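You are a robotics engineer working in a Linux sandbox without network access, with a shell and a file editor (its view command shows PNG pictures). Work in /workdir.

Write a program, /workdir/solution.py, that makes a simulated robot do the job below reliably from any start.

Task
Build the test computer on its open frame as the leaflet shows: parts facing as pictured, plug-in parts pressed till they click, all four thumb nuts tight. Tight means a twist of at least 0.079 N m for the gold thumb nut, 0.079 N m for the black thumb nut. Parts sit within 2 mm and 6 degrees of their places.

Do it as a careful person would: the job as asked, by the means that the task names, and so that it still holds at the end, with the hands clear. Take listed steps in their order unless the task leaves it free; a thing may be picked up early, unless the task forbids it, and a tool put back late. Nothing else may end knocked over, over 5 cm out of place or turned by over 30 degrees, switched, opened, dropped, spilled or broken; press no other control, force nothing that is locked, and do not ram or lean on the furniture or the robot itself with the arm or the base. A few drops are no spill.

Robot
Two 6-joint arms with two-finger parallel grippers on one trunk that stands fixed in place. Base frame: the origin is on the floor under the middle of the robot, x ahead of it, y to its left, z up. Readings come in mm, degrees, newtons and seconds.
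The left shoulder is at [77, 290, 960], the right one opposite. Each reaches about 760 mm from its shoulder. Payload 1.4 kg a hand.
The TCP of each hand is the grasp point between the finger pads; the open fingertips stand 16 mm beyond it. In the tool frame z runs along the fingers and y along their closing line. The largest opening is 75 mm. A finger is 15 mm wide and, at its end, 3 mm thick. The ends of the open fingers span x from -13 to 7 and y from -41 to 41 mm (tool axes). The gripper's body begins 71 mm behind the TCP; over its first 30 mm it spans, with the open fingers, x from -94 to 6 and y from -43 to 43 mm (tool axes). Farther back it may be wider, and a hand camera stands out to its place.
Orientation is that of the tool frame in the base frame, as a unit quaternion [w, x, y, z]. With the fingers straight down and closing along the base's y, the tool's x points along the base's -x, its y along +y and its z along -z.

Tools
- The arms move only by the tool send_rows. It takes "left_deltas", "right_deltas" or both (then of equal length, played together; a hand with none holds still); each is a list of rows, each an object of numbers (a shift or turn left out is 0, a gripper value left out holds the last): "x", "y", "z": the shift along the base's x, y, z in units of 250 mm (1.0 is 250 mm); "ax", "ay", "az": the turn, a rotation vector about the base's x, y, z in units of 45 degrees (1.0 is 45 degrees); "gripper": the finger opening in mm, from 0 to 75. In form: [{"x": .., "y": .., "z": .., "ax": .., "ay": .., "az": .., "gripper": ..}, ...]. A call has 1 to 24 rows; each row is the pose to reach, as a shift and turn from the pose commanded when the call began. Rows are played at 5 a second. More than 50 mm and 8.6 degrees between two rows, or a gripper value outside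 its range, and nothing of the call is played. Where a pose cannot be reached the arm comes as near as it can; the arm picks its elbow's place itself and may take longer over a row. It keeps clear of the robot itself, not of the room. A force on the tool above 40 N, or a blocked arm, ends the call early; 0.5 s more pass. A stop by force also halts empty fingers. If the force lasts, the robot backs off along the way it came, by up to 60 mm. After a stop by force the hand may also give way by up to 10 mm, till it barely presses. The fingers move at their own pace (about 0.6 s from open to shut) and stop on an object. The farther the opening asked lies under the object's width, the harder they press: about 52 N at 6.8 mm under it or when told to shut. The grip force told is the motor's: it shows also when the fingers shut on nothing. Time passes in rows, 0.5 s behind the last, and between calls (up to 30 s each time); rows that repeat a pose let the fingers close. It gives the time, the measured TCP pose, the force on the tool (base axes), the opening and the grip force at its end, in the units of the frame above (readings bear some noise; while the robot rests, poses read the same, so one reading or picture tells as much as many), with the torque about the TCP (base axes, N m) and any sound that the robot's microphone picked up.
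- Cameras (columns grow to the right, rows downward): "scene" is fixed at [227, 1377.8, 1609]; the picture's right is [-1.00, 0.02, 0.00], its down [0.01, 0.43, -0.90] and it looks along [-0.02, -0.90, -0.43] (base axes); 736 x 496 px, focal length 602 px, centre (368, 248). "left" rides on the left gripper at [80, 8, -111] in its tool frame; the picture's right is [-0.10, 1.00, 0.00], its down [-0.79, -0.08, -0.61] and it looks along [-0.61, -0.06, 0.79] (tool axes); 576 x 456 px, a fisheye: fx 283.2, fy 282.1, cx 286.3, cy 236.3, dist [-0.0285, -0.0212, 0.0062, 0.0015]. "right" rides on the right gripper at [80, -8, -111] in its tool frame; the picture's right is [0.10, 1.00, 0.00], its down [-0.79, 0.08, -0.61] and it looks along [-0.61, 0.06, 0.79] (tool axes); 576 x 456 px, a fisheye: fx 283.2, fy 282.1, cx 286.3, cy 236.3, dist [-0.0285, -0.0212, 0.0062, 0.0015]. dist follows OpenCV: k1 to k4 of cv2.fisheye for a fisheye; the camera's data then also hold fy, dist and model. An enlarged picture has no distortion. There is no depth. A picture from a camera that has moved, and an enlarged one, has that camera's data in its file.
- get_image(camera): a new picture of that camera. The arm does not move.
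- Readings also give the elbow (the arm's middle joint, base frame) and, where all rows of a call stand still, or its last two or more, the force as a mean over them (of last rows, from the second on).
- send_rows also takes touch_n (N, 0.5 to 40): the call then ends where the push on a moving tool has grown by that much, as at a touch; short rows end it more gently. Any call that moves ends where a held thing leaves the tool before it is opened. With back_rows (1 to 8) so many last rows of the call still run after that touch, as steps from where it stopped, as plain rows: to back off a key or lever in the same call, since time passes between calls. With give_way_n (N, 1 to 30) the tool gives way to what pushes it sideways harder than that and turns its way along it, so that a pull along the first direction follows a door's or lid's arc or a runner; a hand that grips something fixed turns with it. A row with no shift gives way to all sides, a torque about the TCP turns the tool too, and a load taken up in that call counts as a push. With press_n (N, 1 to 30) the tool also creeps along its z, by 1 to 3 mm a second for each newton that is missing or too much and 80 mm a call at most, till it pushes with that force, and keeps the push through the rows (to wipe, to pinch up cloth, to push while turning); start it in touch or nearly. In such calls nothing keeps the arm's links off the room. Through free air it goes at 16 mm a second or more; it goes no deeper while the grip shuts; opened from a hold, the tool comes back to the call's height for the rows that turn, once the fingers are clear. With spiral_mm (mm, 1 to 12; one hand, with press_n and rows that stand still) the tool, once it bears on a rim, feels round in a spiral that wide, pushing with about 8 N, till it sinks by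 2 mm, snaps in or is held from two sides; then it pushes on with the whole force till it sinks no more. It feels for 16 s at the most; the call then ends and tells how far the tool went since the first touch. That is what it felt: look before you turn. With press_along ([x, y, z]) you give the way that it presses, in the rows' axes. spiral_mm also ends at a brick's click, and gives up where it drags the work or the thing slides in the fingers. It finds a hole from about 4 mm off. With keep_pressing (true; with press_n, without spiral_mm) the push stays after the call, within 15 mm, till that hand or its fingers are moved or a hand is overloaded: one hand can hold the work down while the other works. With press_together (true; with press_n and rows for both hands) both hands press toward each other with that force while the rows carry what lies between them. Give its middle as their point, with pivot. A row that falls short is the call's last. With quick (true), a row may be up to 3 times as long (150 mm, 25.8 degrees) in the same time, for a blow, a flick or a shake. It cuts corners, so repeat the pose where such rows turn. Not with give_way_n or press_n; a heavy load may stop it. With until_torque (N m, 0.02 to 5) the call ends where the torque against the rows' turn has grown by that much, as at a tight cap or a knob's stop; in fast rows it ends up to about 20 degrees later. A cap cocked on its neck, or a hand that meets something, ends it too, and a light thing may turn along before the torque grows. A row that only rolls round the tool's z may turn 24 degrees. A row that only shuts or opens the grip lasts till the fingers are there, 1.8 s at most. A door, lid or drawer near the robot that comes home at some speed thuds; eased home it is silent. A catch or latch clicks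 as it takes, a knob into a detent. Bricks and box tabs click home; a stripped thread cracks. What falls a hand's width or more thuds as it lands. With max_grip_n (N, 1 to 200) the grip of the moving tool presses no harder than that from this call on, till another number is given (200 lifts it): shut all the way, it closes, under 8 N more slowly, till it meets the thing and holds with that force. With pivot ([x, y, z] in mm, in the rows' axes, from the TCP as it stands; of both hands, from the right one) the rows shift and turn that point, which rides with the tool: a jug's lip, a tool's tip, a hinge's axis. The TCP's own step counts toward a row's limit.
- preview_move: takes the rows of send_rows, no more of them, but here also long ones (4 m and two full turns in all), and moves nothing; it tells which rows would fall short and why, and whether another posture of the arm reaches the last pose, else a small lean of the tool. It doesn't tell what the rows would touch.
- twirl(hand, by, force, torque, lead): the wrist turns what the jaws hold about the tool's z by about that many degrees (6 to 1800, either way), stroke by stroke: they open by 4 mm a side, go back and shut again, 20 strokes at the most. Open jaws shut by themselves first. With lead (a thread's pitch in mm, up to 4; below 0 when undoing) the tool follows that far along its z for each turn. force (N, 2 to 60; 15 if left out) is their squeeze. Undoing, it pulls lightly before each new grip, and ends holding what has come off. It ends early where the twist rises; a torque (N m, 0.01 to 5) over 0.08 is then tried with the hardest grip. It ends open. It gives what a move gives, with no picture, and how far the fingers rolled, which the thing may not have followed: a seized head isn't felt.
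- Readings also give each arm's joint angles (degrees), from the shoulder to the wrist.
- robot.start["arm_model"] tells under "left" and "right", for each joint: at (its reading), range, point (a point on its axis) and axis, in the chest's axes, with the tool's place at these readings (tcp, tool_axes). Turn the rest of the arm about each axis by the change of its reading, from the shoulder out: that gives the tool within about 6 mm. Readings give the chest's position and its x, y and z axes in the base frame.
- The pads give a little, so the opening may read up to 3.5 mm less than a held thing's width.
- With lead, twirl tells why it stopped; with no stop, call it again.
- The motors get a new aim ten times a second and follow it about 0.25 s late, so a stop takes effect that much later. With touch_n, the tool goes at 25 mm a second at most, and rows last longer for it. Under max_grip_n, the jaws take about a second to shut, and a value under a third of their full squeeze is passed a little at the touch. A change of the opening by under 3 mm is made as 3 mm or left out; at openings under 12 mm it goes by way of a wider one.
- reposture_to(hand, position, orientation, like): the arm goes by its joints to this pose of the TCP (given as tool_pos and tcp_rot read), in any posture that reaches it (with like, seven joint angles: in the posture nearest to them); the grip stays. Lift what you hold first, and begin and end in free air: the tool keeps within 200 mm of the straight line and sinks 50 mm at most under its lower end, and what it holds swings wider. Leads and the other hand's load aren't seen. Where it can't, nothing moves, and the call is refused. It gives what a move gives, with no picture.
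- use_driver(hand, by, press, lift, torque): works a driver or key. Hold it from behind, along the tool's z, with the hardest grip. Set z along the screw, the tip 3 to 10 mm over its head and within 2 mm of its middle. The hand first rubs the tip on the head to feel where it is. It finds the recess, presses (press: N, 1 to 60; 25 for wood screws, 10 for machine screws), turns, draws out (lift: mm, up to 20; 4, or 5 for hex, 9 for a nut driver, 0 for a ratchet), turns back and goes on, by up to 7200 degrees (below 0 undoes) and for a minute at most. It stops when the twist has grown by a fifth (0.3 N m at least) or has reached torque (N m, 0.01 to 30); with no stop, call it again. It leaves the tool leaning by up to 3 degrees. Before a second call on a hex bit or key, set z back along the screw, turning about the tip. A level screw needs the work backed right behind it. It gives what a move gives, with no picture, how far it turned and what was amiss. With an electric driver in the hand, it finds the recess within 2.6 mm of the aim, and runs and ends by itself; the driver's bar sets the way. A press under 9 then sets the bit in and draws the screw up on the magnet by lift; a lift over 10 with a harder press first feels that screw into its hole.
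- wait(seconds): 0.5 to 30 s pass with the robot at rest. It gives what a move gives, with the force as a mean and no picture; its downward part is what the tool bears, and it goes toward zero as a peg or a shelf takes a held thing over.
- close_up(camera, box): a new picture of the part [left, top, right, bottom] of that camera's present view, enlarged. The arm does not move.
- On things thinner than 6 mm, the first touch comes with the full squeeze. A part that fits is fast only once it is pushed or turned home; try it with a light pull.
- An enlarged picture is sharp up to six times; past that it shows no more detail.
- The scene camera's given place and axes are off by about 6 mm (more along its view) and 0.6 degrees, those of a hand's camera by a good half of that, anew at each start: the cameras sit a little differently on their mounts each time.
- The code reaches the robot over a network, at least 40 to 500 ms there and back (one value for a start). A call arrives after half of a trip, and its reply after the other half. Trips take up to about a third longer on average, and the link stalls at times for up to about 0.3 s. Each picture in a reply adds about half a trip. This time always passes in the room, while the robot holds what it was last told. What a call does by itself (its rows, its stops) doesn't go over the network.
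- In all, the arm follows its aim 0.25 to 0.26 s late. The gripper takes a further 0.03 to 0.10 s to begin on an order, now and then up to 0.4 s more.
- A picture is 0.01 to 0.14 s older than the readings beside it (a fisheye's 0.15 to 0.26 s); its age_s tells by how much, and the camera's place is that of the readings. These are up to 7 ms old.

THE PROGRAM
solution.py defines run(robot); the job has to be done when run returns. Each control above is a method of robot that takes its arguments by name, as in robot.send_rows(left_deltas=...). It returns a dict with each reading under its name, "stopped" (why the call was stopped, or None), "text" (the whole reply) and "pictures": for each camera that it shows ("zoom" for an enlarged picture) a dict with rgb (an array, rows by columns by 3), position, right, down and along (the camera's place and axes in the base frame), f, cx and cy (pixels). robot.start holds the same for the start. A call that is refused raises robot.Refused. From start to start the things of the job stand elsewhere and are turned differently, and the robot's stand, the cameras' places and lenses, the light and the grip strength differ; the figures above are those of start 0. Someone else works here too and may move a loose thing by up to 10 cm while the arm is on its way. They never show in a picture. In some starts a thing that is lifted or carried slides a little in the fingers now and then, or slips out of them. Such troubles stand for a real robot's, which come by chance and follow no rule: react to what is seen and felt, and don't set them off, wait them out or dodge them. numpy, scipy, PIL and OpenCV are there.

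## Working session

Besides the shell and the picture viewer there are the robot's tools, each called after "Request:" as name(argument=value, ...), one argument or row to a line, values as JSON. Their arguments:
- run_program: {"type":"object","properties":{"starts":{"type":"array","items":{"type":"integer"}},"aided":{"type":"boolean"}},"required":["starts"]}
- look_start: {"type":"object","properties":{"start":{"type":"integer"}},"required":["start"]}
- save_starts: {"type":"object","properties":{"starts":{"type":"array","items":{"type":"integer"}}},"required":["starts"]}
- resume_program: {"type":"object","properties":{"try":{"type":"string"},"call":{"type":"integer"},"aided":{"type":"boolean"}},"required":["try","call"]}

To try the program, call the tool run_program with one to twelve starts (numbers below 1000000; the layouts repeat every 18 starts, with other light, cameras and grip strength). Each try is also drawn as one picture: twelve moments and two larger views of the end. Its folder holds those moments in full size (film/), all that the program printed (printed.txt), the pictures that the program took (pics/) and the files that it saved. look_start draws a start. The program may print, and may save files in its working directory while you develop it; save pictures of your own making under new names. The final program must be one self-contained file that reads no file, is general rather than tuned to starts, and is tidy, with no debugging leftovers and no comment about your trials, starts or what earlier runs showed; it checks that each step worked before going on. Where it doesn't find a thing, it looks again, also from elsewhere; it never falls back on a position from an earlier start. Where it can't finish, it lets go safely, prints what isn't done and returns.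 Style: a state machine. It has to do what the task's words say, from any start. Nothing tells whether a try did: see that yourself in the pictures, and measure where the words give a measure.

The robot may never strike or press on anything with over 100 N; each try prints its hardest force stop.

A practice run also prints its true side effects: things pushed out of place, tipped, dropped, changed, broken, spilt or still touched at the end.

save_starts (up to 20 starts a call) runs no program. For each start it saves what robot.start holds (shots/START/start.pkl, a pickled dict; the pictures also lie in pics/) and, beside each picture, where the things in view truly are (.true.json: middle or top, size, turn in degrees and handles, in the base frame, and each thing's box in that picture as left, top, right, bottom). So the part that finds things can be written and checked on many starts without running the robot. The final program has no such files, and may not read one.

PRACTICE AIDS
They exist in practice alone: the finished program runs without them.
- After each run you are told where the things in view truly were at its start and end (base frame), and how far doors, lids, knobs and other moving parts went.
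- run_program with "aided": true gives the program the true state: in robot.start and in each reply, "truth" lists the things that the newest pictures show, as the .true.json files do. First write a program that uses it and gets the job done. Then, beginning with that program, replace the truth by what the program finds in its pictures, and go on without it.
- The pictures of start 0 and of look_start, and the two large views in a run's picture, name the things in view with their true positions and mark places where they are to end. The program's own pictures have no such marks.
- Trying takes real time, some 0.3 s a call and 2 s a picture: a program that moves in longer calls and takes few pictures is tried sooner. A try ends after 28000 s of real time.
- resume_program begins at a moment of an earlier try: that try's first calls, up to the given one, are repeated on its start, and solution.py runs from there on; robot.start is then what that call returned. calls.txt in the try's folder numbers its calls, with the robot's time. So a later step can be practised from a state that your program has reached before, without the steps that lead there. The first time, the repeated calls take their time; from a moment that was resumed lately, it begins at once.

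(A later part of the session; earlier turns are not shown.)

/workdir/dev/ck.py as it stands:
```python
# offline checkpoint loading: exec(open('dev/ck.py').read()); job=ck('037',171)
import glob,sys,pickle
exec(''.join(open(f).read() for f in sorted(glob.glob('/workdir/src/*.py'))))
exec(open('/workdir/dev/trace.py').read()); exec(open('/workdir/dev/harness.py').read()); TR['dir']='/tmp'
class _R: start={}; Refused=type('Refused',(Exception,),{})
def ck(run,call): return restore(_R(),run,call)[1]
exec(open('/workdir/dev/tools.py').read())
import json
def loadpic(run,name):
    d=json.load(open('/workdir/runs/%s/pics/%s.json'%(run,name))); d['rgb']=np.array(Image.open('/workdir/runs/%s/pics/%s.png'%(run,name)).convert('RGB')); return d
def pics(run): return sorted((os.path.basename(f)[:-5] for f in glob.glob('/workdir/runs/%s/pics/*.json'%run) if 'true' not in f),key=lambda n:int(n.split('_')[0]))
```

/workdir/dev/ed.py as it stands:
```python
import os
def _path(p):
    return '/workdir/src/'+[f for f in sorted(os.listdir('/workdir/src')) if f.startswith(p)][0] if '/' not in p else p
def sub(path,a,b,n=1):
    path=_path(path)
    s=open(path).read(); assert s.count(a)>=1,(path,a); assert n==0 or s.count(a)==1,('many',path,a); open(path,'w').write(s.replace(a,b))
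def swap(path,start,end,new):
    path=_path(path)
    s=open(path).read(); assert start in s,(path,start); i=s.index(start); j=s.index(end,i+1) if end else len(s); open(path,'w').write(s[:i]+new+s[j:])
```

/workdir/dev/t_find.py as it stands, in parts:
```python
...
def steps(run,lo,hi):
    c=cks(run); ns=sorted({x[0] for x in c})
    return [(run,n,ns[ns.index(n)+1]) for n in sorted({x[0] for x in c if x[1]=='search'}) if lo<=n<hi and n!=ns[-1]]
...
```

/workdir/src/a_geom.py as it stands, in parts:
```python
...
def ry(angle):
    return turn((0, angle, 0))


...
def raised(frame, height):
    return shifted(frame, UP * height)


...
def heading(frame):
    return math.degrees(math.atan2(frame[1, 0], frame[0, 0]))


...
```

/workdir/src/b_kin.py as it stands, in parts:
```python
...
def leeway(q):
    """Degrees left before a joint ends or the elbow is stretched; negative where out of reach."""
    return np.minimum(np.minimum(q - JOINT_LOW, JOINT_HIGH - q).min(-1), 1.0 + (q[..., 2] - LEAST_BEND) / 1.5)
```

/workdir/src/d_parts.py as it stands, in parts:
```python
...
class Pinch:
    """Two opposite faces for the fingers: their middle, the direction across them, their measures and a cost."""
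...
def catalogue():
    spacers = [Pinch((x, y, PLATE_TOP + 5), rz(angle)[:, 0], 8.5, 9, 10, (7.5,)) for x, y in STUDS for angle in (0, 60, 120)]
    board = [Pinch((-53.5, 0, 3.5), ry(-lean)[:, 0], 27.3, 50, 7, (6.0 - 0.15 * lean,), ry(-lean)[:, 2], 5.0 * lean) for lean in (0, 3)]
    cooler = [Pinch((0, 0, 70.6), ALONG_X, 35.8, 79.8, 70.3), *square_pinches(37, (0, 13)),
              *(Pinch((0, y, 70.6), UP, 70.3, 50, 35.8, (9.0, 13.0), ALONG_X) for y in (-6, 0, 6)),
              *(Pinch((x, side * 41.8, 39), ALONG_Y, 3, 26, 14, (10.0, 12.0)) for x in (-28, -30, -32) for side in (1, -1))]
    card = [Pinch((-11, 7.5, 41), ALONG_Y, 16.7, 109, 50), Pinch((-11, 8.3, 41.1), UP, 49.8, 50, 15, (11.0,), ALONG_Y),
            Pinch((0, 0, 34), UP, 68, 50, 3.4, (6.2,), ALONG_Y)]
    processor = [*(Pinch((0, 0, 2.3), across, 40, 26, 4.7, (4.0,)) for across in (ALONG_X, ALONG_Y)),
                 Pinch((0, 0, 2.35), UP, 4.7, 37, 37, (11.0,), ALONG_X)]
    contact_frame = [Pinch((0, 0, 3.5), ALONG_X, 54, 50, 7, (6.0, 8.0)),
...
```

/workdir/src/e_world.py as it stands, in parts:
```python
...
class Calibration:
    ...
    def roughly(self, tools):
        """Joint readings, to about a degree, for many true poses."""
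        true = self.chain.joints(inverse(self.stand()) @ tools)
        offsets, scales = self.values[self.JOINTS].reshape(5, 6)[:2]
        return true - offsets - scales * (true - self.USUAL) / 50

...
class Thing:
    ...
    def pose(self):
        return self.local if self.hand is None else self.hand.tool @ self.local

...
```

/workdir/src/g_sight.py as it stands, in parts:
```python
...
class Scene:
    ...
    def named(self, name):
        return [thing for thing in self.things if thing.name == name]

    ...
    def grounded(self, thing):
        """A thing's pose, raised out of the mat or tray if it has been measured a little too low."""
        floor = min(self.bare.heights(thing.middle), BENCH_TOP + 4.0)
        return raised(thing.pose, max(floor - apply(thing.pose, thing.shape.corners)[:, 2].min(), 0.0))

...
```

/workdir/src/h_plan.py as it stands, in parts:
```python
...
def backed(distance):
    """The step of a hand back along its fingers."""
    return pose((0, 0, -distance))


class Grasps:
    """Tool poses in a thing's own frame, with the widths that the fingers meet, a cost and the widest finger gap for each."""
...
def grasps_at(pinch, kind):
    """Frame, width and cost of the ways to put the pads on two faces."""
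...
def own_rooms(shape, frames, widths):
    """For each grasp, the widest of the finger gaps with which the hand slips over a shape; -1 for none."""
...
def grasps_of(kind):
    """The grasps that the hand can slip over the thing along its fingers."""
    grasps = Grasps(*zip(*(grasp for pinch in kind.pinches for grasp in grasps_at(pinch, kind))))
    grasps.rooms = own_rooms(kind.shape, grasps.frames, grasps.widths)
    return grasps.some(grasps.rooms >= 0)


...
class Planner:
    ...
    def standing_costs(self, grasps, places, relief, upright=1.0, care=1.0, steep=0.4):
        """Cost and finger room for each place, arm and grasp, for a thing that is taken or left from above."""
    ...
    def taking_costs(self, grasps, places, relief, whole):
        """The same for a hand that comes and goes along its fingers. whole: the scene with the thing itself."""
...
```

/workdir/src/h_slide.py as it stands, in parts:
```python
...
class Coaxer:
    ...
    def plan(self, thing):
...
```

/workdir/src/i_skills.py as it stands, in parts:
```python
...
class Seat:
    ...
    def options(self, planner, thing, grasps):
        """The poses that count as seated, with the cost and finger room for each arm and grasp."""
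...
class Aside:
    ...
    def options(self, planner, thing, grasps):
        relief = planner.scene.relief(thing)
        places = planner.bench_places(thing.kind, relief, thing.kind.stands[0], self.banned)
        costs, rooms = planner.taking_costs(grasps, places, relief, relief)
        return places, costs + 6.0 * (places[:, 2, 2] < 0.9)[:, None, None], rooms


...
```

```bash
cd /workdir && cat > /tmp/e4.py <<'EOF'
exec(open('/workdir/dev/ck.py').read())
np.set_printoptions(precision=1,suppress=True,linewidth=200)
job=ck('064_start38',268); t=job.scene.named('mainboard')[0]
P=job.planner; arm=job.arms[0]
print(t.pose, job.scene.grounded(t)[:3,3], arm.chain.base, arm.calibration.values[:6])
for leans in ((0,3,6,9),):
    t.kind.pinches=[Pinch((-53.5, 0, 3.5), ry(-lean)[:, 0], 27.3, 50, 7, (6.0 - 0.15 * lean,), ry(-lean)[:, 2], 5.0 * lean) for lean in leans]
    g = Grasps(*zip(*(grasp for pinch in t.kind.pinches for grasp in grasps_at(pinch, t.kind))))
    g.rooms=own_rooms(t.shape,g.frames,g.widths)
    tools=job.scene.grounded(t)@g.frames
    relief=job.scene.relief(t)
    for k,tool in enumerate(tools):
        if tool[2,2]>-0.3: continue
        q=arm.calibration.roughly(tool)
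        print(k,'cost %.1f'%g.costs[k],'room',g.rooms[k],'z',tool[:3,2]*57.3,'x',tool[:3,0].round(1),'at',g.frames[k][:3,3],'q',q,'lee %.1f'%leeway(q),'up %.1f'%arm.calibration.leeway(raised(tool,25)),'back J3 %.1f'%arm.calibration.roughly(tool@backed(55))[2])
EOF
OMP_NUM_THREADS=1 python3 /tmp/e4.py; grep -n "choose mainboard" runs/064_start38/printed.txt; grep -n "def board_model" -A32 src/d_models.py; grep -n "STRAIGHT\|LEAST_BEND" src/*.py
```

```text
[[  1.    0.    0.  616.4]
 [ -0.    1.    0.  263.1]
 [ -0.   -0.    1.  761.5]
 [  0.    0.    0.    1. ]] [616.4 263.1 761.5] [ 60. 300. 960.] [-22.9  16.6   5.2   0.1  -1.1   0.4]
0 cost 1.9 room 2 z [ -0.1  -0.  -57.3] x [ 0.  1. -0.] at [-53.5   0.   17. ] q [ 10.9  84.5  13.1  87.5  88.8 -86.8] lee -11.6 up -11.9 back J3 12.1
1 cost 1.9 room 2 z [ -0.1  -0.  -57.3] x [-0. -1.  0.] at [-53.5   0.   17. ] q [ 1.4 75.4 31.8 78.  89.  84.7] lee 0.9 up -2.6 back J3 13.0
2 cost 2.4 room 2 z [ -0.   14.8 -55.4] x [0.  1.  0.3] at [-53.5  -3.9  18.1] q [ 15.7  86.4  11.6  91.  103.3 -81.5] lee -12.6 up -12.8 back J3 10.4
3 cost 2.7 room 2 z [ -0.   14.8 -55.4] x [-0.  -1.  -0.3] at [-53.5  -3.9  18.1] q [  6.7  80.   21.   85.7 104.   90.1] lee -6.3 up -11.7 back J3 12.1
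4 cost 2.8 room 2 z [  0.1  28.6 -49.6] x [0.  0.9 0.5] at [-53.5  -8.4  18. ] q [ 19.7  89.4   9.5  96.6 117.2 -75.4] lee -14.0 up -14.1 back J3 7.9
5 cost 3.9 room 2 z [  0.1  28.6 -49.6] x [-0.  -0.9 -0.5] at [-53.5  -8.4  18. ] q [ 11.9  84.6  12.   94.8 118.5  96.8] lee -12.4 up -12.6 back J3 10.3
6 cost 2.6 room -1 z [  0.2  40.5 -40.5] x [0.  0.7 0.7] at [-53.5 -13.3  16.8] q [ 22.9  93.5   6.8 105.  130.  -67.3] lee -17.0 up -19.4 back J3 4.8
7 cost 5.0 room 2 z [  0.2  40.5 -40.5] x [-0.  -0.7 -0.7] at [-53.5 -13.3  16.8] q [ 16.7  86.9   9.7 103.5 132.  105.9] lee -15.5 up -18.3 back J3 7.5
8 cost 2.5 room -1 z [  0.2  49.6 -28.7] x [0.  0.5 0.9] at [-53.5 -19.   14.5] q [ 25.1  98.3   3.4 118.  141.4 -55.4] lee -30.0 up -32.0 back J3 0.9
9 cost 4.8 room 2 z [  0.2  49.6 -28.7] x [-0.  -0.5 -0.9] at [-53.5 -19.   14.5] q [ 20.8  90.8   6.4 117.9 143.8 119.7] lee -29.9 up -32.4 back J3 3.8
40 cost 4.8 room 2 z [ -0.4 -49.6 -28.6] x [ 0.   0.5 -0.9] at [-53.5  19.   14.5] q [  -9.1   90.2   11.1  100.3   30.  -116.1] lee -12.9 up -15.0 back J3 8.9
41 cost 2.5 room -1 z [ -0.4 -49.6 -28.6] x [-0.  -0.5  0.9] at [-53.5  19.   14.5] q [-13.7  98.4   8.6 101.4  31.6  56.7] lee -14.6 up -15.6 back J3 6.6
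42 cost 5.0 room 2 z [ -0.4 -40.5 -40.5] x [ 0.   0.7 -0.7] at [-53.5  13.3  16.8] q [  -4.6   86.6   13.1   90.8   43.9 -104.6] lee -11.6 up -11.7 back J3 11.5
43 cost 2.6 room -1 z [ -0.4 -40.5 -40.5] x [-0.  -0.7  0.7] at [-53.5  13.3  16.8] q [-11.3  93.5  11.2  92.1  45.   67.2] lee -12.8 up -12.8 back J3 9.7
44 cost 3.9 room 2 z [ -0.3 -28.7 -49.6] x [ 0.   0.9 -0.5] at [-53.5   8.4  18. ] q [  0.4  75.6  31.3  78.6  58.7 -97.4] lee 0.6 up -3.1 back J3 12.8
45 cost 2.8 room 2 z [ -0.3 -28.7 -49.6] x [-0.  -0.9  0.5] at [-53.5   8.4  18. ] q [-7.9 89.4 12.9 87.8 59.2 74. ] lee -11.7 up -11.8 back J3 11.8
46 cost 2.7 room 2 z [ -0.2 -14.9 -55.3] x [ 0.   1.  -0.3] at [-53.5   3.9  18.1] q [  5.7  75.3  30.4  78.2  73.8 -91.8] lee -0.1 up -4.5 back J3 12.9
47 cost 2.4 room 2 z [ -0.2 -14.9 -55.3] x [-0.  -1.   0.3] at [-53.5   3.9  18.1] q [-3.5 78.3 29.6 78.5 74.  79.5] lee -0.6 up -3.5 back J3 12.9
48 cost 17.1 room 0 z [  2.9  -0.1 -57.2] x [ 0.  1. -0.] at [-54.2   0.   17.4] q [ 11.1  72.5  37.6  72.2  89.3 -86.6] lee 4.8 up 2.2 back J3 29.9
49 cost 17.1 room 0 z [  2.9  -0.1 -57.2] x [-0. -1.  0.] at [-54.2   0.   17.4] q [ 1.4 68.7 45.4 68.3 89.  84.7] lee 9.9 up 8.0 back J3 39.9
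50 cost 17.9 room 1 z [  2.9  14.8 -55.3] x [-0.   1.   0.3] at [-54.3  -4.   18.5] q [ 15.9  86.2  12.9  87.  104.1 -81.2] lee -11.7 up -11.9 back J3 12.0
51 cost 18.4 room -1 z [  2.9  14.8 -55.3] x [ 0.  -1.  -0.3] at [-54.3  -4.   18.5] q [  6.8  70.2  40.7  73.  104.3  90.3] lee 6.8 up 4.4 back J3 30.6
52 cost 18.4 room 2 z [  2.7  28.6 -49.6] x [-0.   0.9  0.5] at [-54.3  -8.6  18.4] q [ 20.   89.3  10.6  93.  118.1 -74.9] lee -13.3 up -13.3 back J3 9.2
53 cost 19.7 room -1 z [  2.7  28.6 -49.6] x [ 0.  -0.9 -0.5] at [-54.3  -8.6  18.4] q [ 12.2  80.4  21.5  86.8 119.   97.1] lee -6.0 up -11.6 back J3 11.9
54 cost 18.1 room -1 z [  2.3  40.5 -40.5] x [-0.   0.7  0.7] at [-54.2 -13.7  17.2] q [ 23.1  93.4   7.6 102.  131.  -66.5] lee -15.3 up -16.5 back J3 5.7
55 cost 20.2 room -1 z [  2.3  40.5 -40.5] x [ 0.  -0.7 -0.7] at [-54.2 -13.7  17.2] q [ 17.   86.8  10.9 100.1 132.8 106.6] lee -13.0 up -14.9 back J3 8.9
56 cost 17.8 room -1 z [  1.7  49.6 -28.6] x [-0.   0.5  0.9] at [-54.1 -19.8  14.9] q [ 25.3  98.2   3.9 116.1 142.3 -53.9] lee -28.1 up -30.1 back J3 1.5
57 cost 20.5 room -1 z [  1.7  49.6 -28.6] x [ 0.  -0.5 -0.9] at [-54.1 -19.8  14.9] q [ 21.2  90.6   7.3 115.4 144.5 121.1] lee -27.4 up -30.0 back J3 4.8
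88 cost 20.5 room -1 z [  1.1 -49.6 -28.6] x [ 0.   0.5 -0.9] at [-54.1  19.8  14.9] q [  -9.3   90.1   12.2   96.9   29.5 -116.8] lee -12.2 up -12.3 back J3 10.0
89 cost 17.8 room -1 z [  1.1 -49.6 -28.6] x [-0.  -0.5  0.9] at [-54.1  19.8  14.9] q [-13.9  98.3   9.2  98.7  31.   55.9] lee -14.2 up -14.0 back J3 7.2
90 cost 20.2 room -1 z [  1.8 -40.6 -40.4] x [ 0.   0.7 -0.7] at [-54.2  13.7  17.2] q [  -4.8   74.8   37.1   75.9   43.6 -104.8] lee 4.4 up 2.6 back J3 13.0
91 cost 18.1 room -1 z [  1.8 -40.6 -40.4] x [-0.  -0.7  0.7] at [-54.2  13.7  17.2] q [-11.5  93.5  12.2  88.6  44.4  66.8] lee -12.2 up -12.2 back J3 10.8
92 cost 19.7 room -1 z [  2.3 -28.7 -49.5] x [ 0.   0.9 -0.5] at [-54.3   8.6  18.4] q [  0.4  68.7  45.1  68.8  58.6 -97.4] lee 9.7 up 7.8 back J3 37.4
93 cost 18.4 room 2 z [  2.3 -28.7 -49.5] x [-0.  -0.9  0.5] at [-54.3   8.6  18.4] q [-8.  79.5 33.4 74.5 58.8 73.8] lee 1.9 up 0.9 back J3 13.2
94 cost 18.4 room -1 z [  2.7 -14.9 -55.3] x [ 0.   1.  -0.3] at [-54.3   4.   18.5] q [  5.8  68.1  44.8  68.   74.  -91.7] lee 9.6 up 7.4 back J3 39.3
95 cost 17.9 room 1 z [  2.7 -14.9 -55.3] x [-0.  -1.   0.3] at [-54.3   4.   18.5] q [-3.6 71.5 43.4 68.6 73.7 79.5] lee 8.6 up 7.1 back J3 37.7
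96 cost 32.9 room -1 z [  5.8  -0.1 -57. ] x [ 0.  1. -0.] at [-55.    0.   17.8] q [ 11.3  66.9  49.   63.6  89.9 -86.4] lee 12.3 up 10.6 back J3 46.3
97 cost 32.9 room -1 z [  5.8  -0.1 -57. ] x [-0. -1.  0.] at [-55.    0.   17.8] q [ 1.5 64.  54.8 60.6 89.1 84.7] lee 16.2 up 14.8 back J3 52.5
98 cost 33.6 room -1 z [  5.7  14.8 -55.1] x [-0.   1.   0.3] at [-55.1  -4.1  18.9] q [ 16.2  75.7  34.7  73.1 104.9 -80.9] lee 2.8 up 0.6 back J3 25.5
99 cost 34.2 room -1 z [  5.7  14.8 -55.1] x [ 0.  -1.  -0.3] at [-55.1  -4.1  18.9] q [  7.   64.8  51.5  64.8 104.6  90.4] lee 14.0 up 12.2 back J3 46.9
100 cost 34.1 room -1 z [  5.2  28.6 -49.4] x [-0.   0.9  0.5] at [-55.1  -8.9  18.8] q [ 20.3  89.3  11.7  89.3 119.1 -74.4] lee -12.5 up -12.6 back J3 10.6
101 cost 35.8 room -1 z [  5.2  28.6 -49.4] x [ 0.  -0.9 -0.5] at [-55.1  -8.9  18.8] q [ 12.4  71.1  40.3  74.7 119.6  97.5] lee 6.5 up 4.3 back J3 26.0
102 cost 33.3 room -1 z [  4.4  40.5 -40.3] x [-0.1  0.7  0.7] at [-55.  -14.2  17.6] q [ 23.4  93.3   8.5  99.  132.  -65.6] lee -14.7 up -14.6 back J3 6.7
103 cost 33.2 room -1 z [  3.2  49.6 -28.5] x [-0.1  0.5  0.9] at [-54.7 -20.5  15.3] q [ 25.5  98.1   4.3 114.1 143.2 -52.5] lee -26.1 up -28.1 back J3 2.0
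104 cost 36.5 room -1 z [  3.2  49.6 -28.5] x [ 0.1 -0.5 -0.9] at [-54.7 -20.5  15.3] q [ 21.5  90.6   8.2 113.  145.3 122.5] lee -25.0 up -27.5 back J3 5.7
133 cost 36.5 room -1 z [  2.6 -49.7 -28.5] x [ 0.1  0.5 -0.9] at [-54.7  20.5  15.3] q [  -9.5   88.3   16.6   91.9   29.1 -117.4] lee -9.2 up -11.5 back J3 11.2
134 cost 33.2 room -1 z [  2.6 -49.7 -28.5] x [-0.1 -0.5  0.9] at [-54.7  20.5  15.3] q [-14.   98.2   9.8  95.9  30.3  55.1] lee -13.8 up -13.6 back J3 7.9
135 cost 33.3 room -1 z [  3.9 -40.6 -40.3] x [-0.1 -0.7  0.7] at [-55.   14.2  17.6] q [-11.6  93.5  13.1  85.   43.8  66.4] lee -11.6 up -11.5 back J3 12.0
136 cost 35.8 room -1 z [  4.9 -28.7 -49.3] x [ 0.1  0.9 -0.5] at [-55.1   8.9  18.8] q [  0.3  64.   54.6  61.1  58.6 -97.4] lee 16.1 up 14.6 back J3 50.6
137 cost 34.1 room -1 z [  4.9 -28.7 -49.3] x [-0.1 -0.9  0.5] at [-55.1   8.9  18.8] q [-8.2 74.2 44.3 66.1 58.3 73.7] lee 9.2 up 8.6 back J3 39.0
138 cost 34.2 room -1 z [  5.6 -14.9 -55. ] x [ 0.   1.  -0.3] at [-55.1   4.1  18.9] q [  5.9  63.3  54.6  60.2  74.3 -91.6] lee 16.1 up 14.5 back J3 52.3
139 cost 33.6 room -1 z [  5.6 -14.9 -55. ] x [-0.  -1.   0.3] at [-55.1   4.1  18.9] q [-3.7 66.9 52.7 61.  73.5 79.4] lee 14.8 up 13.7 back J3 50.4
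140 cost 48.3 room -1 z [  8.8  -0.1 -56.6] x [ 0.  1. -0.] at [-55.8   0.   18.2] q [ 11.5  62.7  57.6  56.3  90.5 -86.3] lee 18.1 up 16.7 back J3 57.1
141 cost 48.3 room -1 z [  8.8  -0.1 -56.6] x [-0. -1.  0.] at [-55.8   0.   18.2] q [ 1.5 60.2 62.6 53.7 89.1 84.7] lee 21.4 up 20.2 back J3 62.2
142 cost 49.5 room -1 z [  8.6  14.7 -54.7] x [-0.   1.   0.3] at [-56.   -4.3  19.2] q [ 16.5  70.2  46.1  64.5 105.7 -80.7] lee 10.4 up 9.1 back J3 43.2
143 cost 50.2 room -1 z [  8.6  14.7 -54.7] x [ 0.  -1.  -0.3] at [-56.   -4.3  19.2] q [  7.1  60.7  59.9  57.6 104.9  90.5] lee 19.6 up 18.1 back J3 57.7
144 cost 50.1 room -1 z [  7.8  28.6 -49. ] x [-0.1  0.9  0.5] at [-56.   -9.2  19.2] q [ 20.6  89.3  12.8  85.6 120.  -74. ] lee -11.8 up -11.9 back J3 11.9
145 cost 49.1 room -1 z [  6.5  40.5 -40.1] x [-0.1  0.7  0.7] at [-55.8 -14.6  17.9] q [ 23.6  93.3   9.3  96.  133.1 -64.9] lee -14.1 up -14.1 back J3 7.7
146 cost 48.7 room -1 z [  4.7  49.6 -28.3] x [-0.1  0.5  0.9] at [-55.4 -21.3  15.7] q [ 25.7  98.1   4.8 112.1 144.2 -51.1] lee -24.1 up -26.1 back J3 2.6
167 cost 48.7 room -1 z [  4.1 -49.7 -28.3] x [-0.1 -0.5  0.9] at [-55.4  21.3  15.7] q [-14.2  98.2  10.4  93.   29.7  54.4] lee -13.4 up -13.2 back J3 8.6
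168 cost 49.1 room -1 z [  6.  -40.6 -40. ] x [-0.1 -0.7  0.7] at [-55.8  14.6  17.9] q [-11.8  83.9  32.9  72.2  43.2  66.1] lee 1.6 up 2.2 back J3 13.1
169 cost 50.1 room -1 z [  7.5 -28.7 -49. ] x [-0.1 -0.9  0.5] at [-56.    9.2  19.2] q [-8.3 70.4 52.4 59.1 57.8 73.5] lee 14.6 up 14.1 back J3 49.9
170 cost 50.2 room -1 z [  8.4 -14.9 -54.7] x [ 0.   1.  -0.3] at [-56.    4.3  19.2] q [  6.   59.4  62.6  53.2  74.6 -91.6] lee 21.4 up 20.0 back J3 62.1
171 cost 49.5 room -1 z [  8.4 -14.9 -54.7] x [-0.  -1.   0.3] at [-56.    4.3  19.2] q [-3.8 63.3 60.3 54.2 73.2 79.3] lee 19.9 up 18.9 back J3 59.9
341:choose mainboard pick left 15.47 40.7 [-0.   -0.26 -0.97] [613.66 262.72 761.57]
344:choose mainboard
356:choose mainboard
371:choose mainboard
393:choose mainboard pick left 39.82 40.7 [ 0.04 -0.5  -0.86] [616.7  263.1  761.46]
399:choose mainboard deliver left 8.29 40.7 [ 0.04 -0.51 -0.86] [488.31  40.65 762.16]
46:def board_model():
47-    """Origin: the middle of the top face."""
48-    x, y = CPU_AT
49-    solids = [box((-85, 85), (-85, 85), (-1.6, 0), GREEN), box((61.5, 85.4), (-59.7, 44.2), (0, 28.2), SILVER),
50-              box(span(x, 41), span(y, 41), (0, 2.9), WHITE), box(span(x, 32.8), span(y, 32.8), (0, 3), (105, 94, 62)),
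51-              prism([(x - 20.6, y + 20.6), (x - 13.4, y + 20.6), (x - 20.6, y + 13.4)], (0, 5.1), (150, 58, 50)),
52-              *well(-13, 53, (26.5, 26.5), (0, 4.8), 3, BLACK, BEVEL), box(span(-13, 25), span(53, 25), (0, 1), GREY),
53-              *well(16, 76, (91.8, 8.3), (0, 10.3), 3, BLUE, BEVEL), box(span(16, 90), span(76, 6), (0, 1), BLUE),
54-              *well(-4, -76, (56.8, 14.8), (0, 10.9), 3.1, WHITE, BEVEL), box(span(-4, 55), span(-76, 12), (0, 1), WHITE)]
55-    solids += [box(span(53.1, 7.3), span(-44 + 11 * k, 7.3), (0, 4.2), GREY) for k in range(7)]
56-    solids += [rod(36 + 9 * k, 55, 6.4, (0, 7.9), SILVER, sides=10) for k in range(3)]
57-    for slot in (-44, -63):
58-        solids += well(slot, 0, (8.3, 139.7), (0, 6.9), 3, BLACK, BEVEL)
59-        solids.append(box(span(slot, 6), span(0, 138), (0, 1), PITCH))
60-    for side in (1, -1):
61-        solids += threaded_stud(x, y + side * STUD_SPREAD, (0, 5.9, 19.6), (110, 112, 110), 8.6, 0)
62-        solids.append(wall(span(x, 46.8), span(y + side * 21.9, 3), (0, 5.5), WHITE, (0, -side), BEVEL))
63-        for end in (1, -1):
64-            solids += [wall(span(x + end * 21.9, 3), span(y + side * 17.2, 12.4), (0, 5.5), WHITE, (-end, 0), BEVEL),
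65-                       rod(end * HOLE_SPREAD, side * HOLE_SPREAD, 9.5, (0, 0.05), SILVER),
66-                       rod(end * HOLE_SPREAD, side * HOLE_SPREAD, 4.6, (0, 0.08), (85, 88, 85))]
67-    return Shape(solids)
68-
69-
70-def processor_model():
71-    def cut(half, corner):
72-        return [(half, half), (corner - half, half), (-half, half - corner), (-half, -half), (half, -half)]
73-
74-    stripe = [(-16.6, 5.7), (-5.7, 16.6), (-9.4, 16.6), (-16.6, 9.4)]
75-    return Shape([prism(cut(20, 7), (0, 1.6), GREEN), prism(cut(18.5, 7.3), (1.6, 4.7), SILVER),
76-                  prism(stripe, (4.7, 4.75), SCARLET)])
77-
78-
src/b_kin.py:6:STRAIGHT, LEAST_BEND = 13.8, 32.0  # elbow angles; between the two the arm does not keep steady
src/b_kin.py:85:    return np.minimum(np.minimum(q - JOINT_LOW, JOINT_HIGH - q).min(-1), 1.0 + (q[..., 2] - LEAST_BEND) / 1.5)
src/f_arm.py:87:        aims = [np.clip(aim, np.maximum(JOINT_LOW, (-180, -180, LEAST_BEND - 6.0, -180, -180, -180)) + 0.1, JOINT_HIGH - 0.1) for aim in aims]
src/f_arm.py:161:            return min(q[2] - LEAST_BEND, JOINT_HIGH[3] - 1.0 - q[3])
src/f_arm.py:254:    short = np.maximum(LEAST_BEND - q[..., 2:3], 0.0)
src/f_arm.py:255:    return q + short * (0, 0, 1, -1, 0, 0) + np.minimum(short, LEAST_BEND - STRAIGHT) / 2 * (0, -1, 0, 1, 0, 0)
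src/h_plan.py:293:        free = free & (leeway(drawn_in(q)) > 0) & (q[..., 2] > STRAIGHT + 3.0)
src/h_plan.py:294:        costs[place, :, index] += np.where(free, 0.3 * np.maximum(LEAST_BEND - q[..., 2], 0.0), np.inf).T
```

```bash
cd /workdir && cat > /tmp/e4.py <<'EOF'
exec(open('/workdir/dev/ck.py').read())
np.set_printoptions(precision=1,suppress=True,linewidth=200)
for c in (268,313,327,335):
    job=ck('064_start38',c); t=job.scene.named('mainboard')[0]
    P=job.planner; arm=job.arms[0]
    g=grasps_of(t.kind)
    start,rooms=P.taking_costs(g,job.scene.grounded(t)[None],job.scene.relief(t),job.scene.relief())
    st,_=P.standing_costs(g,job.scene.grounded(t)[None],job.scene.relief(t),steep=0.12)
    places,costs,_=job.steps[0].options(P,t,g)
    print(c,job.state,job.scene.computer.pose[:3,3],heading(job.scene.computer.pose))
    for k in range(len(g.frames)):
        tool=t.pose@g.frames[k]
        if np.isfinite(st[0,0,k]) or np.isfinite(costs[0,:,k]).any(): print(k,tool[:3,2]*57.3,tool[:3,0].round(1),'room',g.rooms[k],'stand',st[0,0,k].round(1),'take',start[0,0,k].round(1),'deliver',costs[0,:,k])
EOF
OMP_NUM_THREADS=1 python3 /tmp/e4.py
```

```text
268 pick [487.6  20.3 740. ] 0.18816763415380156
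0 [ -0.1  -0.  -57.3] [ 0.  1. -0.] room 2 stand inf take inf deliver [6.6 inf]
1 [ -0.1  -0.  -57.3] [-0. -1.  0.] room 2 stand inf take inf deliver [8.9 inf]
3 [ -0.   14.8 -55.4] [-0.  -1.  -0.3] room 2 stand inf take inf deliver [inf 4.8]
5 [  0.1  28.6 -49.6] [-0.  -0.9 -0.5] room 2 stand inf take inf deliver [inf 6.7]
6 [  0.2  40.5 -40.5] [-0.  -0.7 -0.7] room 2 stand inf take inf deliver [ inf 13.6]
11 [ -0.4 -40.5 -40.5] [ 0.   0.7 -0.7] room 2 stand inf take inf deliver [13.9  inf]
12 [ -0.3 -28.7 -49.6] [ 0.   0.9 -0.5] room 2 stand inf take inf deliver [6.7 inf]
13 [ -0.3 -28.7 -49.6] [-0.  -0.9  0.5] room 2 stand inf take inf deliver [6.7 inf]
14 [ -0.2 -14.9 -55.3] [ 0.   1.  -0.3] room 2 stand inf take inf deliver [4.3 inf]
15 [ -0.2 -14.9 -55.3] [-0.  -1.   0.3] room 2 stand inf take inf deliver [4.8 inf]
16 [  2.9  -0.1 -57.2] [ 0.  1. -0.] room 0 stand 8.1 take 8.7 deliver [inf inf]
17 [  2.9  -0.1 -57.2] [-0. -1.  0.] room 0 stand 4.9 take 4.9 deliver [inf inf]
20 [  2.3 -28.7 -49.5] [-0.  -0.9  0.5] room 2 stand 9.7 take inf deliver [8.5 inf]
21 [  2.7 -14.9 -55.3] [-0.  -1.   0.3] room 1 stand 3.9 take 3.9 deliver [inf inf]
313 hand_over [488.2  20.4 740. ] 0.20722998560248027
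0 [ -0.1  -0.  -57.3] [ 0.  1. -0.] room 2 stand inf take inf deliver [6.7 inf]
1 [ -0.1  -0.  -57.3] [-0. -1.  0.] room 2 stand inf take inf deliver [8.7 inf]
3 [ -0.1  14.8 -55.4] [-0.  -1.  -0.3] room 2 stand inf take inf deliver [inf 4.8]
5 [  0.   28.6 -49.6] [-0.  -0.9 -0.5] room 2 stand inf take inf deliver [inf 6.7]
6 [  0.1  40.5 -40.5] [-0.  -0.7 -0.7] room 2 stand inf take inf deliver [ inf 13.6]
11 [ -0.3 -40.5 -40.5] [ 0.   0.7 -0.7] room 2 stand inf take inf deliver [13.9  inf]
12 [ -0.3 -28.7 -49.6] [ 0.   0.9 -0.5] room 2 stand inf take inf deliver [6.7 inf]
13 [ -0.3 -28.7 -49.6] [-0.  -0.9  0.5] room 2 stand inf take inf deliver [6.7 inf]
14 [ -0.2 -14.9 -55.3] [ 0.   1.  -0.3] room 2 stand inf take inf deliver [4.3 inf]
15 [ -0.2 -14.9 -55.3] [-0.  -1.   0.3] room 2 stand inf take inf deliver [4.7 inf]
16 [  2.9  -0.1 -57.2] [ 0.  1. -0.] room 0 stand 8.1 take 8.7 deliver [inf inf]
17 [  2.9  -0.1 -57.2] [-0. -1.  0.] room 0 stand 4.9 take 4.9 deliver [inf inf]
20 [  2.3 -28.7 -49.5] [-0.  -0.9  0.5] room 2 stand 8.7 take 13.0 deliver [8.5 inf]
21 [  2.7 -14.9 -55.3] [-0.  -1.   0.3] room 1 stand 3.8 take 3.8 deliver [inf inf]
327 put_down [488.   20.6 740. ] 0.15914329425947335
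0 [ -0.1  -0.1 -57.3] [ 0.  1. -0.] room 2 stand inf take inf deliver [6.7 inf]
1 [ -0.1  -0.1 -57.3] [-0. -1.  0.] room 2 stand inf take inf deliver [8.8 inf]
3 [ -0.   14.8 -55.4] [-0.  -1.  -0.3] room 2 stand inf take inf deliver [inf 4.7]
5 [  0.1  28.6 -49.7] [-0.  -0.9 -0.5] room 2 stand inf take inf deliver [inf 6.7]
6 [  0.2  40.5 -40.6] [-0.  -0.7 -0.7] room 2 stand inf take inf deliver [ inf 13.6]
11 [ -0.4 -40.6 -40.5] [ 0.   0.7 -0.7] room 2 stand inf take inf deliver [13.9  inf]
12 [ -0.3 -28.7 -49.6] [ 0.   0.9 -0.5] room 2 stand inf take inf deliver [6.7 inf]
13 [ -0.3 -28.7 -49.6] [-0.  -0.9  0.5] room 2 stand inf take inf deliver [6.7 inf]
14 [ -0.2 -14.9 -55.3] [ 0.   1.  -0.3] room 2 stand inf take inf deliver [4.3 inf]
15 [ -0.2 -14.9 -55.3] [-0.  -1.   0.3] room 2 stand inf take inf deliver [4.7 inf]
16 [  2.9  -0.1 -57.2] [ 0.  1. -0.] room 0 stand 8.0 take 8.6 deliver [inf inf]
17 [  2.9  -0.1 -57.2] [-0. -1.  0.] room 0 stand 4.9 take 4.9 deliver [inf inf]
20 [  2.3 -28.7 -49.5] [-0.  -0.9  0.5] room 2 stand 8.7 take 13.0 deliver [8.5 inf]
21 [  2.7 -14.9 -55.3] [-0.  -1.   0.3] room 1 stand 3.8 take 3.8 deliver [inf inf]
335 pick [488.   20.6 740. ] 0.16012699971590047
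0 [ -0.1  -0.1 -57.3] [ 0.  1. -0.] room 2 stand inf take inf deliver [6.7 inf]
1 [ -0.1  -0.1 -57.3] [-0. -1.  0.] room 2 stand inf take inf deliver [8.8 inf]
3 [ -0.   14.8 -55.4] [-0.  -1.  -0.3] room 2 stand inf take inf deliver [inf 4.7]
5 [  0.1  28.6 -49.7] [-0.  -0.9 -0.5] room 2 stand inf take inf deliver [inf 6.7]
6 [  0.2  40.5 -40.6] [-0.  -0.7 -0.7] room 2 stand inf take inf deliver [ inf 13.6]
11 [ -0.4 -40.6 -40.5] [ 0.   0.7 -0.7] room 2 stand inf take inf deliver [13.9  inf]
12 [ -0.3 -28.7 -49.6] [ 0.   0.9 -0.5] room 2 stand inf take inf deliver [6.7 inf]
13 [ -0.3 -28.7 -49.6] [-0.  -0.9  0.5] room 2 stand inf take inf deliver [6.7 inf]
14 [ -0.2 -14.9 -55.3] [ 0.   1.  -0.3] room 2 stand inf take inf deliver [4.3 inf]
15 [ -0.2 -14.9 -55.3] [-0.  -1.   0.3] room 2 stand inf take inf deliver [4.7 inf]
16 [  2.9  -0.1 -57.2] [ 0.  1. -0.] room 0 stand 8.0 take 8.6 deliver [inf inf]
17 [  2.9  -0.1 -57.2] [-0. -1.  0.] room 0 stand 4.9 take 4.9 deliver [inf inf]
20 [  2.3 -28.7 -49.5] [-0.  -0.9  0.5] room 2 stand 8.7 take 13.0 deliver [8.5 inf]
21 [  2.7 -14.9 -55.3] [-0.  -1.   0.3] room 1 stand 3.8 take 3.8 deliver [inf inf]
```

```bash
cd /workdir && cat > /tmp/ed1.py <<'EOF'
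exec(open('/workdir/dev/ed.py').read())
sub('d_parts','(6.0 - 0.15 * lean,), ry(-lean)[:, 2], 5.0 * lean) for lean in (0, 3)]','(6.0 - 0.28 * lean,), ry(-lean)[:, 2], 5.0 * lean) for lean in (0, 3, 5)]')
EOF
python3 /tmp/ed1.py; grep -n "def restore" -A25 dev/harness.py; cat > /tmp/e4.py <<'EOF'
exec(open('/workdir/dev/ck.py').read())
np.set_printoptions(precision=1,suppress=True,linewidth=200)
for c in (268,303):
    job=ck('064_start38',c); t=job.scene.named('mainboard')[0]
    t.kind.pinches=catalogue()['mainboard'].pinches; grasps_of.cache_clear()
    P=job.planner; arm=job.arms[0]
    g=grasps_of(t.kind)
    start,rooms=P.taking_costs(g,job.scene.grounded(t)[None],job.scene.relief(t),job.scene.relief())
    st,_=P.standing_costs(g,job.scene.grounded(t)[None],job.scene.relief(t),steep=0.12)
    places,costs,_=job.steps[0].options(P,t,g)
    print(c,job.state,job.scene.computer.pose[:3,3],heading(job.scene.computer.pose))
    for k in range(len(g.frames)):
        tool=t.pose@g.frames[k]
        if np.isfinite(st[0,0,k]): print(k,tool[:3,2]*57.3,tool[:3,0].round(1),'room',g.rooms[k],'stand',st[0,0,k].round(1),'take',start[0,0,k].round(1),'deliver',costs[0,:,k])
    m=P.plan(t,job.steps[0]); print(m and m.cost)
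EOF
OMP_NUM_THREADS=1 python3 /tmp/e4.py
```

```text
32:def restore(robot,run,call):
33-    robot=Proxy(robot,call)
34-    u=Up(open(glob.glob('/workdir/runs/%s*/ck%04d.pkl'%(run,call))[0],'rb')); u.robot=robot; u.kinds=catalogue()
35-    obj,TR['n']=u.load()
36-    obj.scene.__dict__.pop('bare',None); obj.scene.bench.shape=joined([(obj.scene.mat,pose()),*trays()])
37-    for t in obj.scene.things:
38-        if getattr(t,'last',None) is not None and t.last.ndim==1: t.last=pose(t.last)
39-    for o,d in [(obj,dict(failed=None,start_afresh=False,hand=None,lookouts=20,examinations=0,coaxings=0,set_aside=[]))]+[(t,dict(last=None,certain=True)) for t in obj.scene.things]+EXTRA(obj):
40-        for k,v in d.items(): o.__dict__.setdefault(k,v)
41-    if not hasattr(obj.scene,'ear'):
42-        obj.scene.ear=Ear(); obj.scene.fitted={}; obj.pressed_again=[]
43-        for a in obj.arms: a.ear=obj.scene.ear
44-    for t in obj.scene.things:
45-        if t is not obj.scene.computer: t.shape=t.kind.shape
46-    return robot,obj
47-import glob
48-def where(scene):
49-    for t in scene.things: print('  %-14s'%t.name,None if t.local is None else ((t.middle-scene.bench.pose[:3,3]).round(1).tolist(),round(heading(t.pose)),round(lean(t.pose))),t.seen)
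50-def rel(K,thing,local):
51-    d=inverse(K.scene.computer.pose@local)@thing.pose; return 'rel %s %s'%(d[:3,3].round(2),turn_of(d).round(1))
52-def snap(K,A,points,margin=20):
53-    v=K.scene.zoom(A,points,margin); TR['n']+=1; cv2.imwrite('m%03d.jpg'%TR['n'],np.clip(v.rgb,0,255).astype(np.uint8)[::-1,::-1,::-1]); print('snap',TR['n'])
54-
55-def drive(robot,job,until=None,stop_on_trouble=True,skip=(),patience=99,cap=4200):
56-    """runs the state machine with checkpoints"""
57-    t0=time.time()
268 pick [487.6  20.3 740. ] 0.18816763415380156
16 [  2.9  -0.1 -57.2] [ 0.  1. -0.] room 2 stand 5.7 take 6.3 deliver [4.6 inf]
17 [  2.9  -0.1 -57.2] [-0. -1.  0.] room 2 stand 2.4 take 2.4 deliver [10.2  inf]
19 [  2.9  14.8 -55.3] [ 0.  -1.  -0.3] room 2 stand 3.9 take 4.4 deliver [inf 4.5]
26 [  2.3 -28.7 -49.5] [ 0.   0.9 -0.5] room 2 stand 3.2 take 3.2 deliver [6.6 inf]
27 [  2.3 -28.7 -49.5] [-0.  -0.9  0.5] room 2 stand 9.7 take inf deliver [8.5 inf]
28 [  2.7 -14.9 -55.3] [ 0.   1.  -0.3] room 2 stand 2.8 take 2.8 deliver [4.2 inf]
29 [  2.7 -14.9 -55.3] [-0.  -1.   0.3] room 2 stand 3.1 take 3.1 deliver [6.6 inf]
30 [  4.9  -0.1 -57.1] [ 0.  1. -0.] room 1 stand 3.2 take 3.2 deliver [4.1 inf]
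31 [  4.9  -0.1 -57.1] [-0. -1.  0.] room 1 stand 2.1 take 2.1 deliver [11.1 16.4]
33 [  4.8  14.8 -55.2] [ 0.  -1.  -0.3] room 1 stand 2.9 take 2.9 deliver [inf 4.4]
35 [  4.  -28.7 -49.4] [-0.  -0.9  0.5] room 2 stand 4.3 take 4.3 deliver [8.6 inf]
36 [  4.6 -14.9 -55.1] [ 0.   1.  -0.3] room 1 stand 2.4 take 2.4 deliver [4.1 inf]
37 [  4.6 -14.9 -55.1] [-0.  -1.   0.3] room 2 stand 1.8 take 1.8 deliver [6.7 inf]
25.63055674607197
303 pick [487.8  20.4 740. ] 0.17967641766318115
16 [  2.9  -0.1 -57.2] [ 0.  1. -0.] room 2 stand 5.6 take 6.3 deliver [4.6 inf]
17 [  2.9  -0.1 -57.2] [-0. -1.  0.] room 2 stand 2.4 take 2.4 deliver [10.1  inf]
19 [  2.9  14.8 -55.3] [ 0.  -1.  -0.3] room 2 stand 3.9 take 4.3 deliver [inf 4.5]
26 [  2.3 -28.7 -49.5] [ 0.   0.9 -0.5] room 2 stand 3.2 take 3.2 deliver [6.6 inf]
27 [  2.3 -28.7 -49.5] [-0.  -0.9  0.5] room 2 stand 9.3 take inf deliver [8.5 inf]
28 [  2.7 -14.9 -55.3] [ 0.   1.  -0.3] room 2 stand 2.7 take 2.7 deliver [4.2 inf]
29 [  2.7 -14.9 -55.3] [-0.  -1.   0.3] room 2 stand 3.1 take 3.1 deliver [6.6 inf]
30 [  4.9  -0.1 -57.1] [ 0.  1. -0.] room 1 stand 3.2 take 3.2 deliver [4.1 inf]
31 [  4.9  -0.1 -57.1] [-0. -1.  0.] room 1 stand 2.1 take 2.1 deliver [11.1 16.4]
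33 [  4.8  14.8 -55.2] [ 0.  -1.  -0.3] room 1 stand 2.9 take 2.9 deliver [inf 4.4]
35 [  4.  -28.7 -49.4] [-0.  -0.9  0.5] room 2 stand 4.3 take 4.3 deliver [8.5 inf]
36 [  4.6 -14.9 -55.1] [ 0.   1.  -0.3] room 1 stand 2.3 take 2.3 deliver [4.1 inf]
37 [  4.6 -14.9 -55.1] [-0.  -1.   0.3] room 2 stand 1.8 take 1.8 deliver [6.7 inf]
25.601946761144124
```

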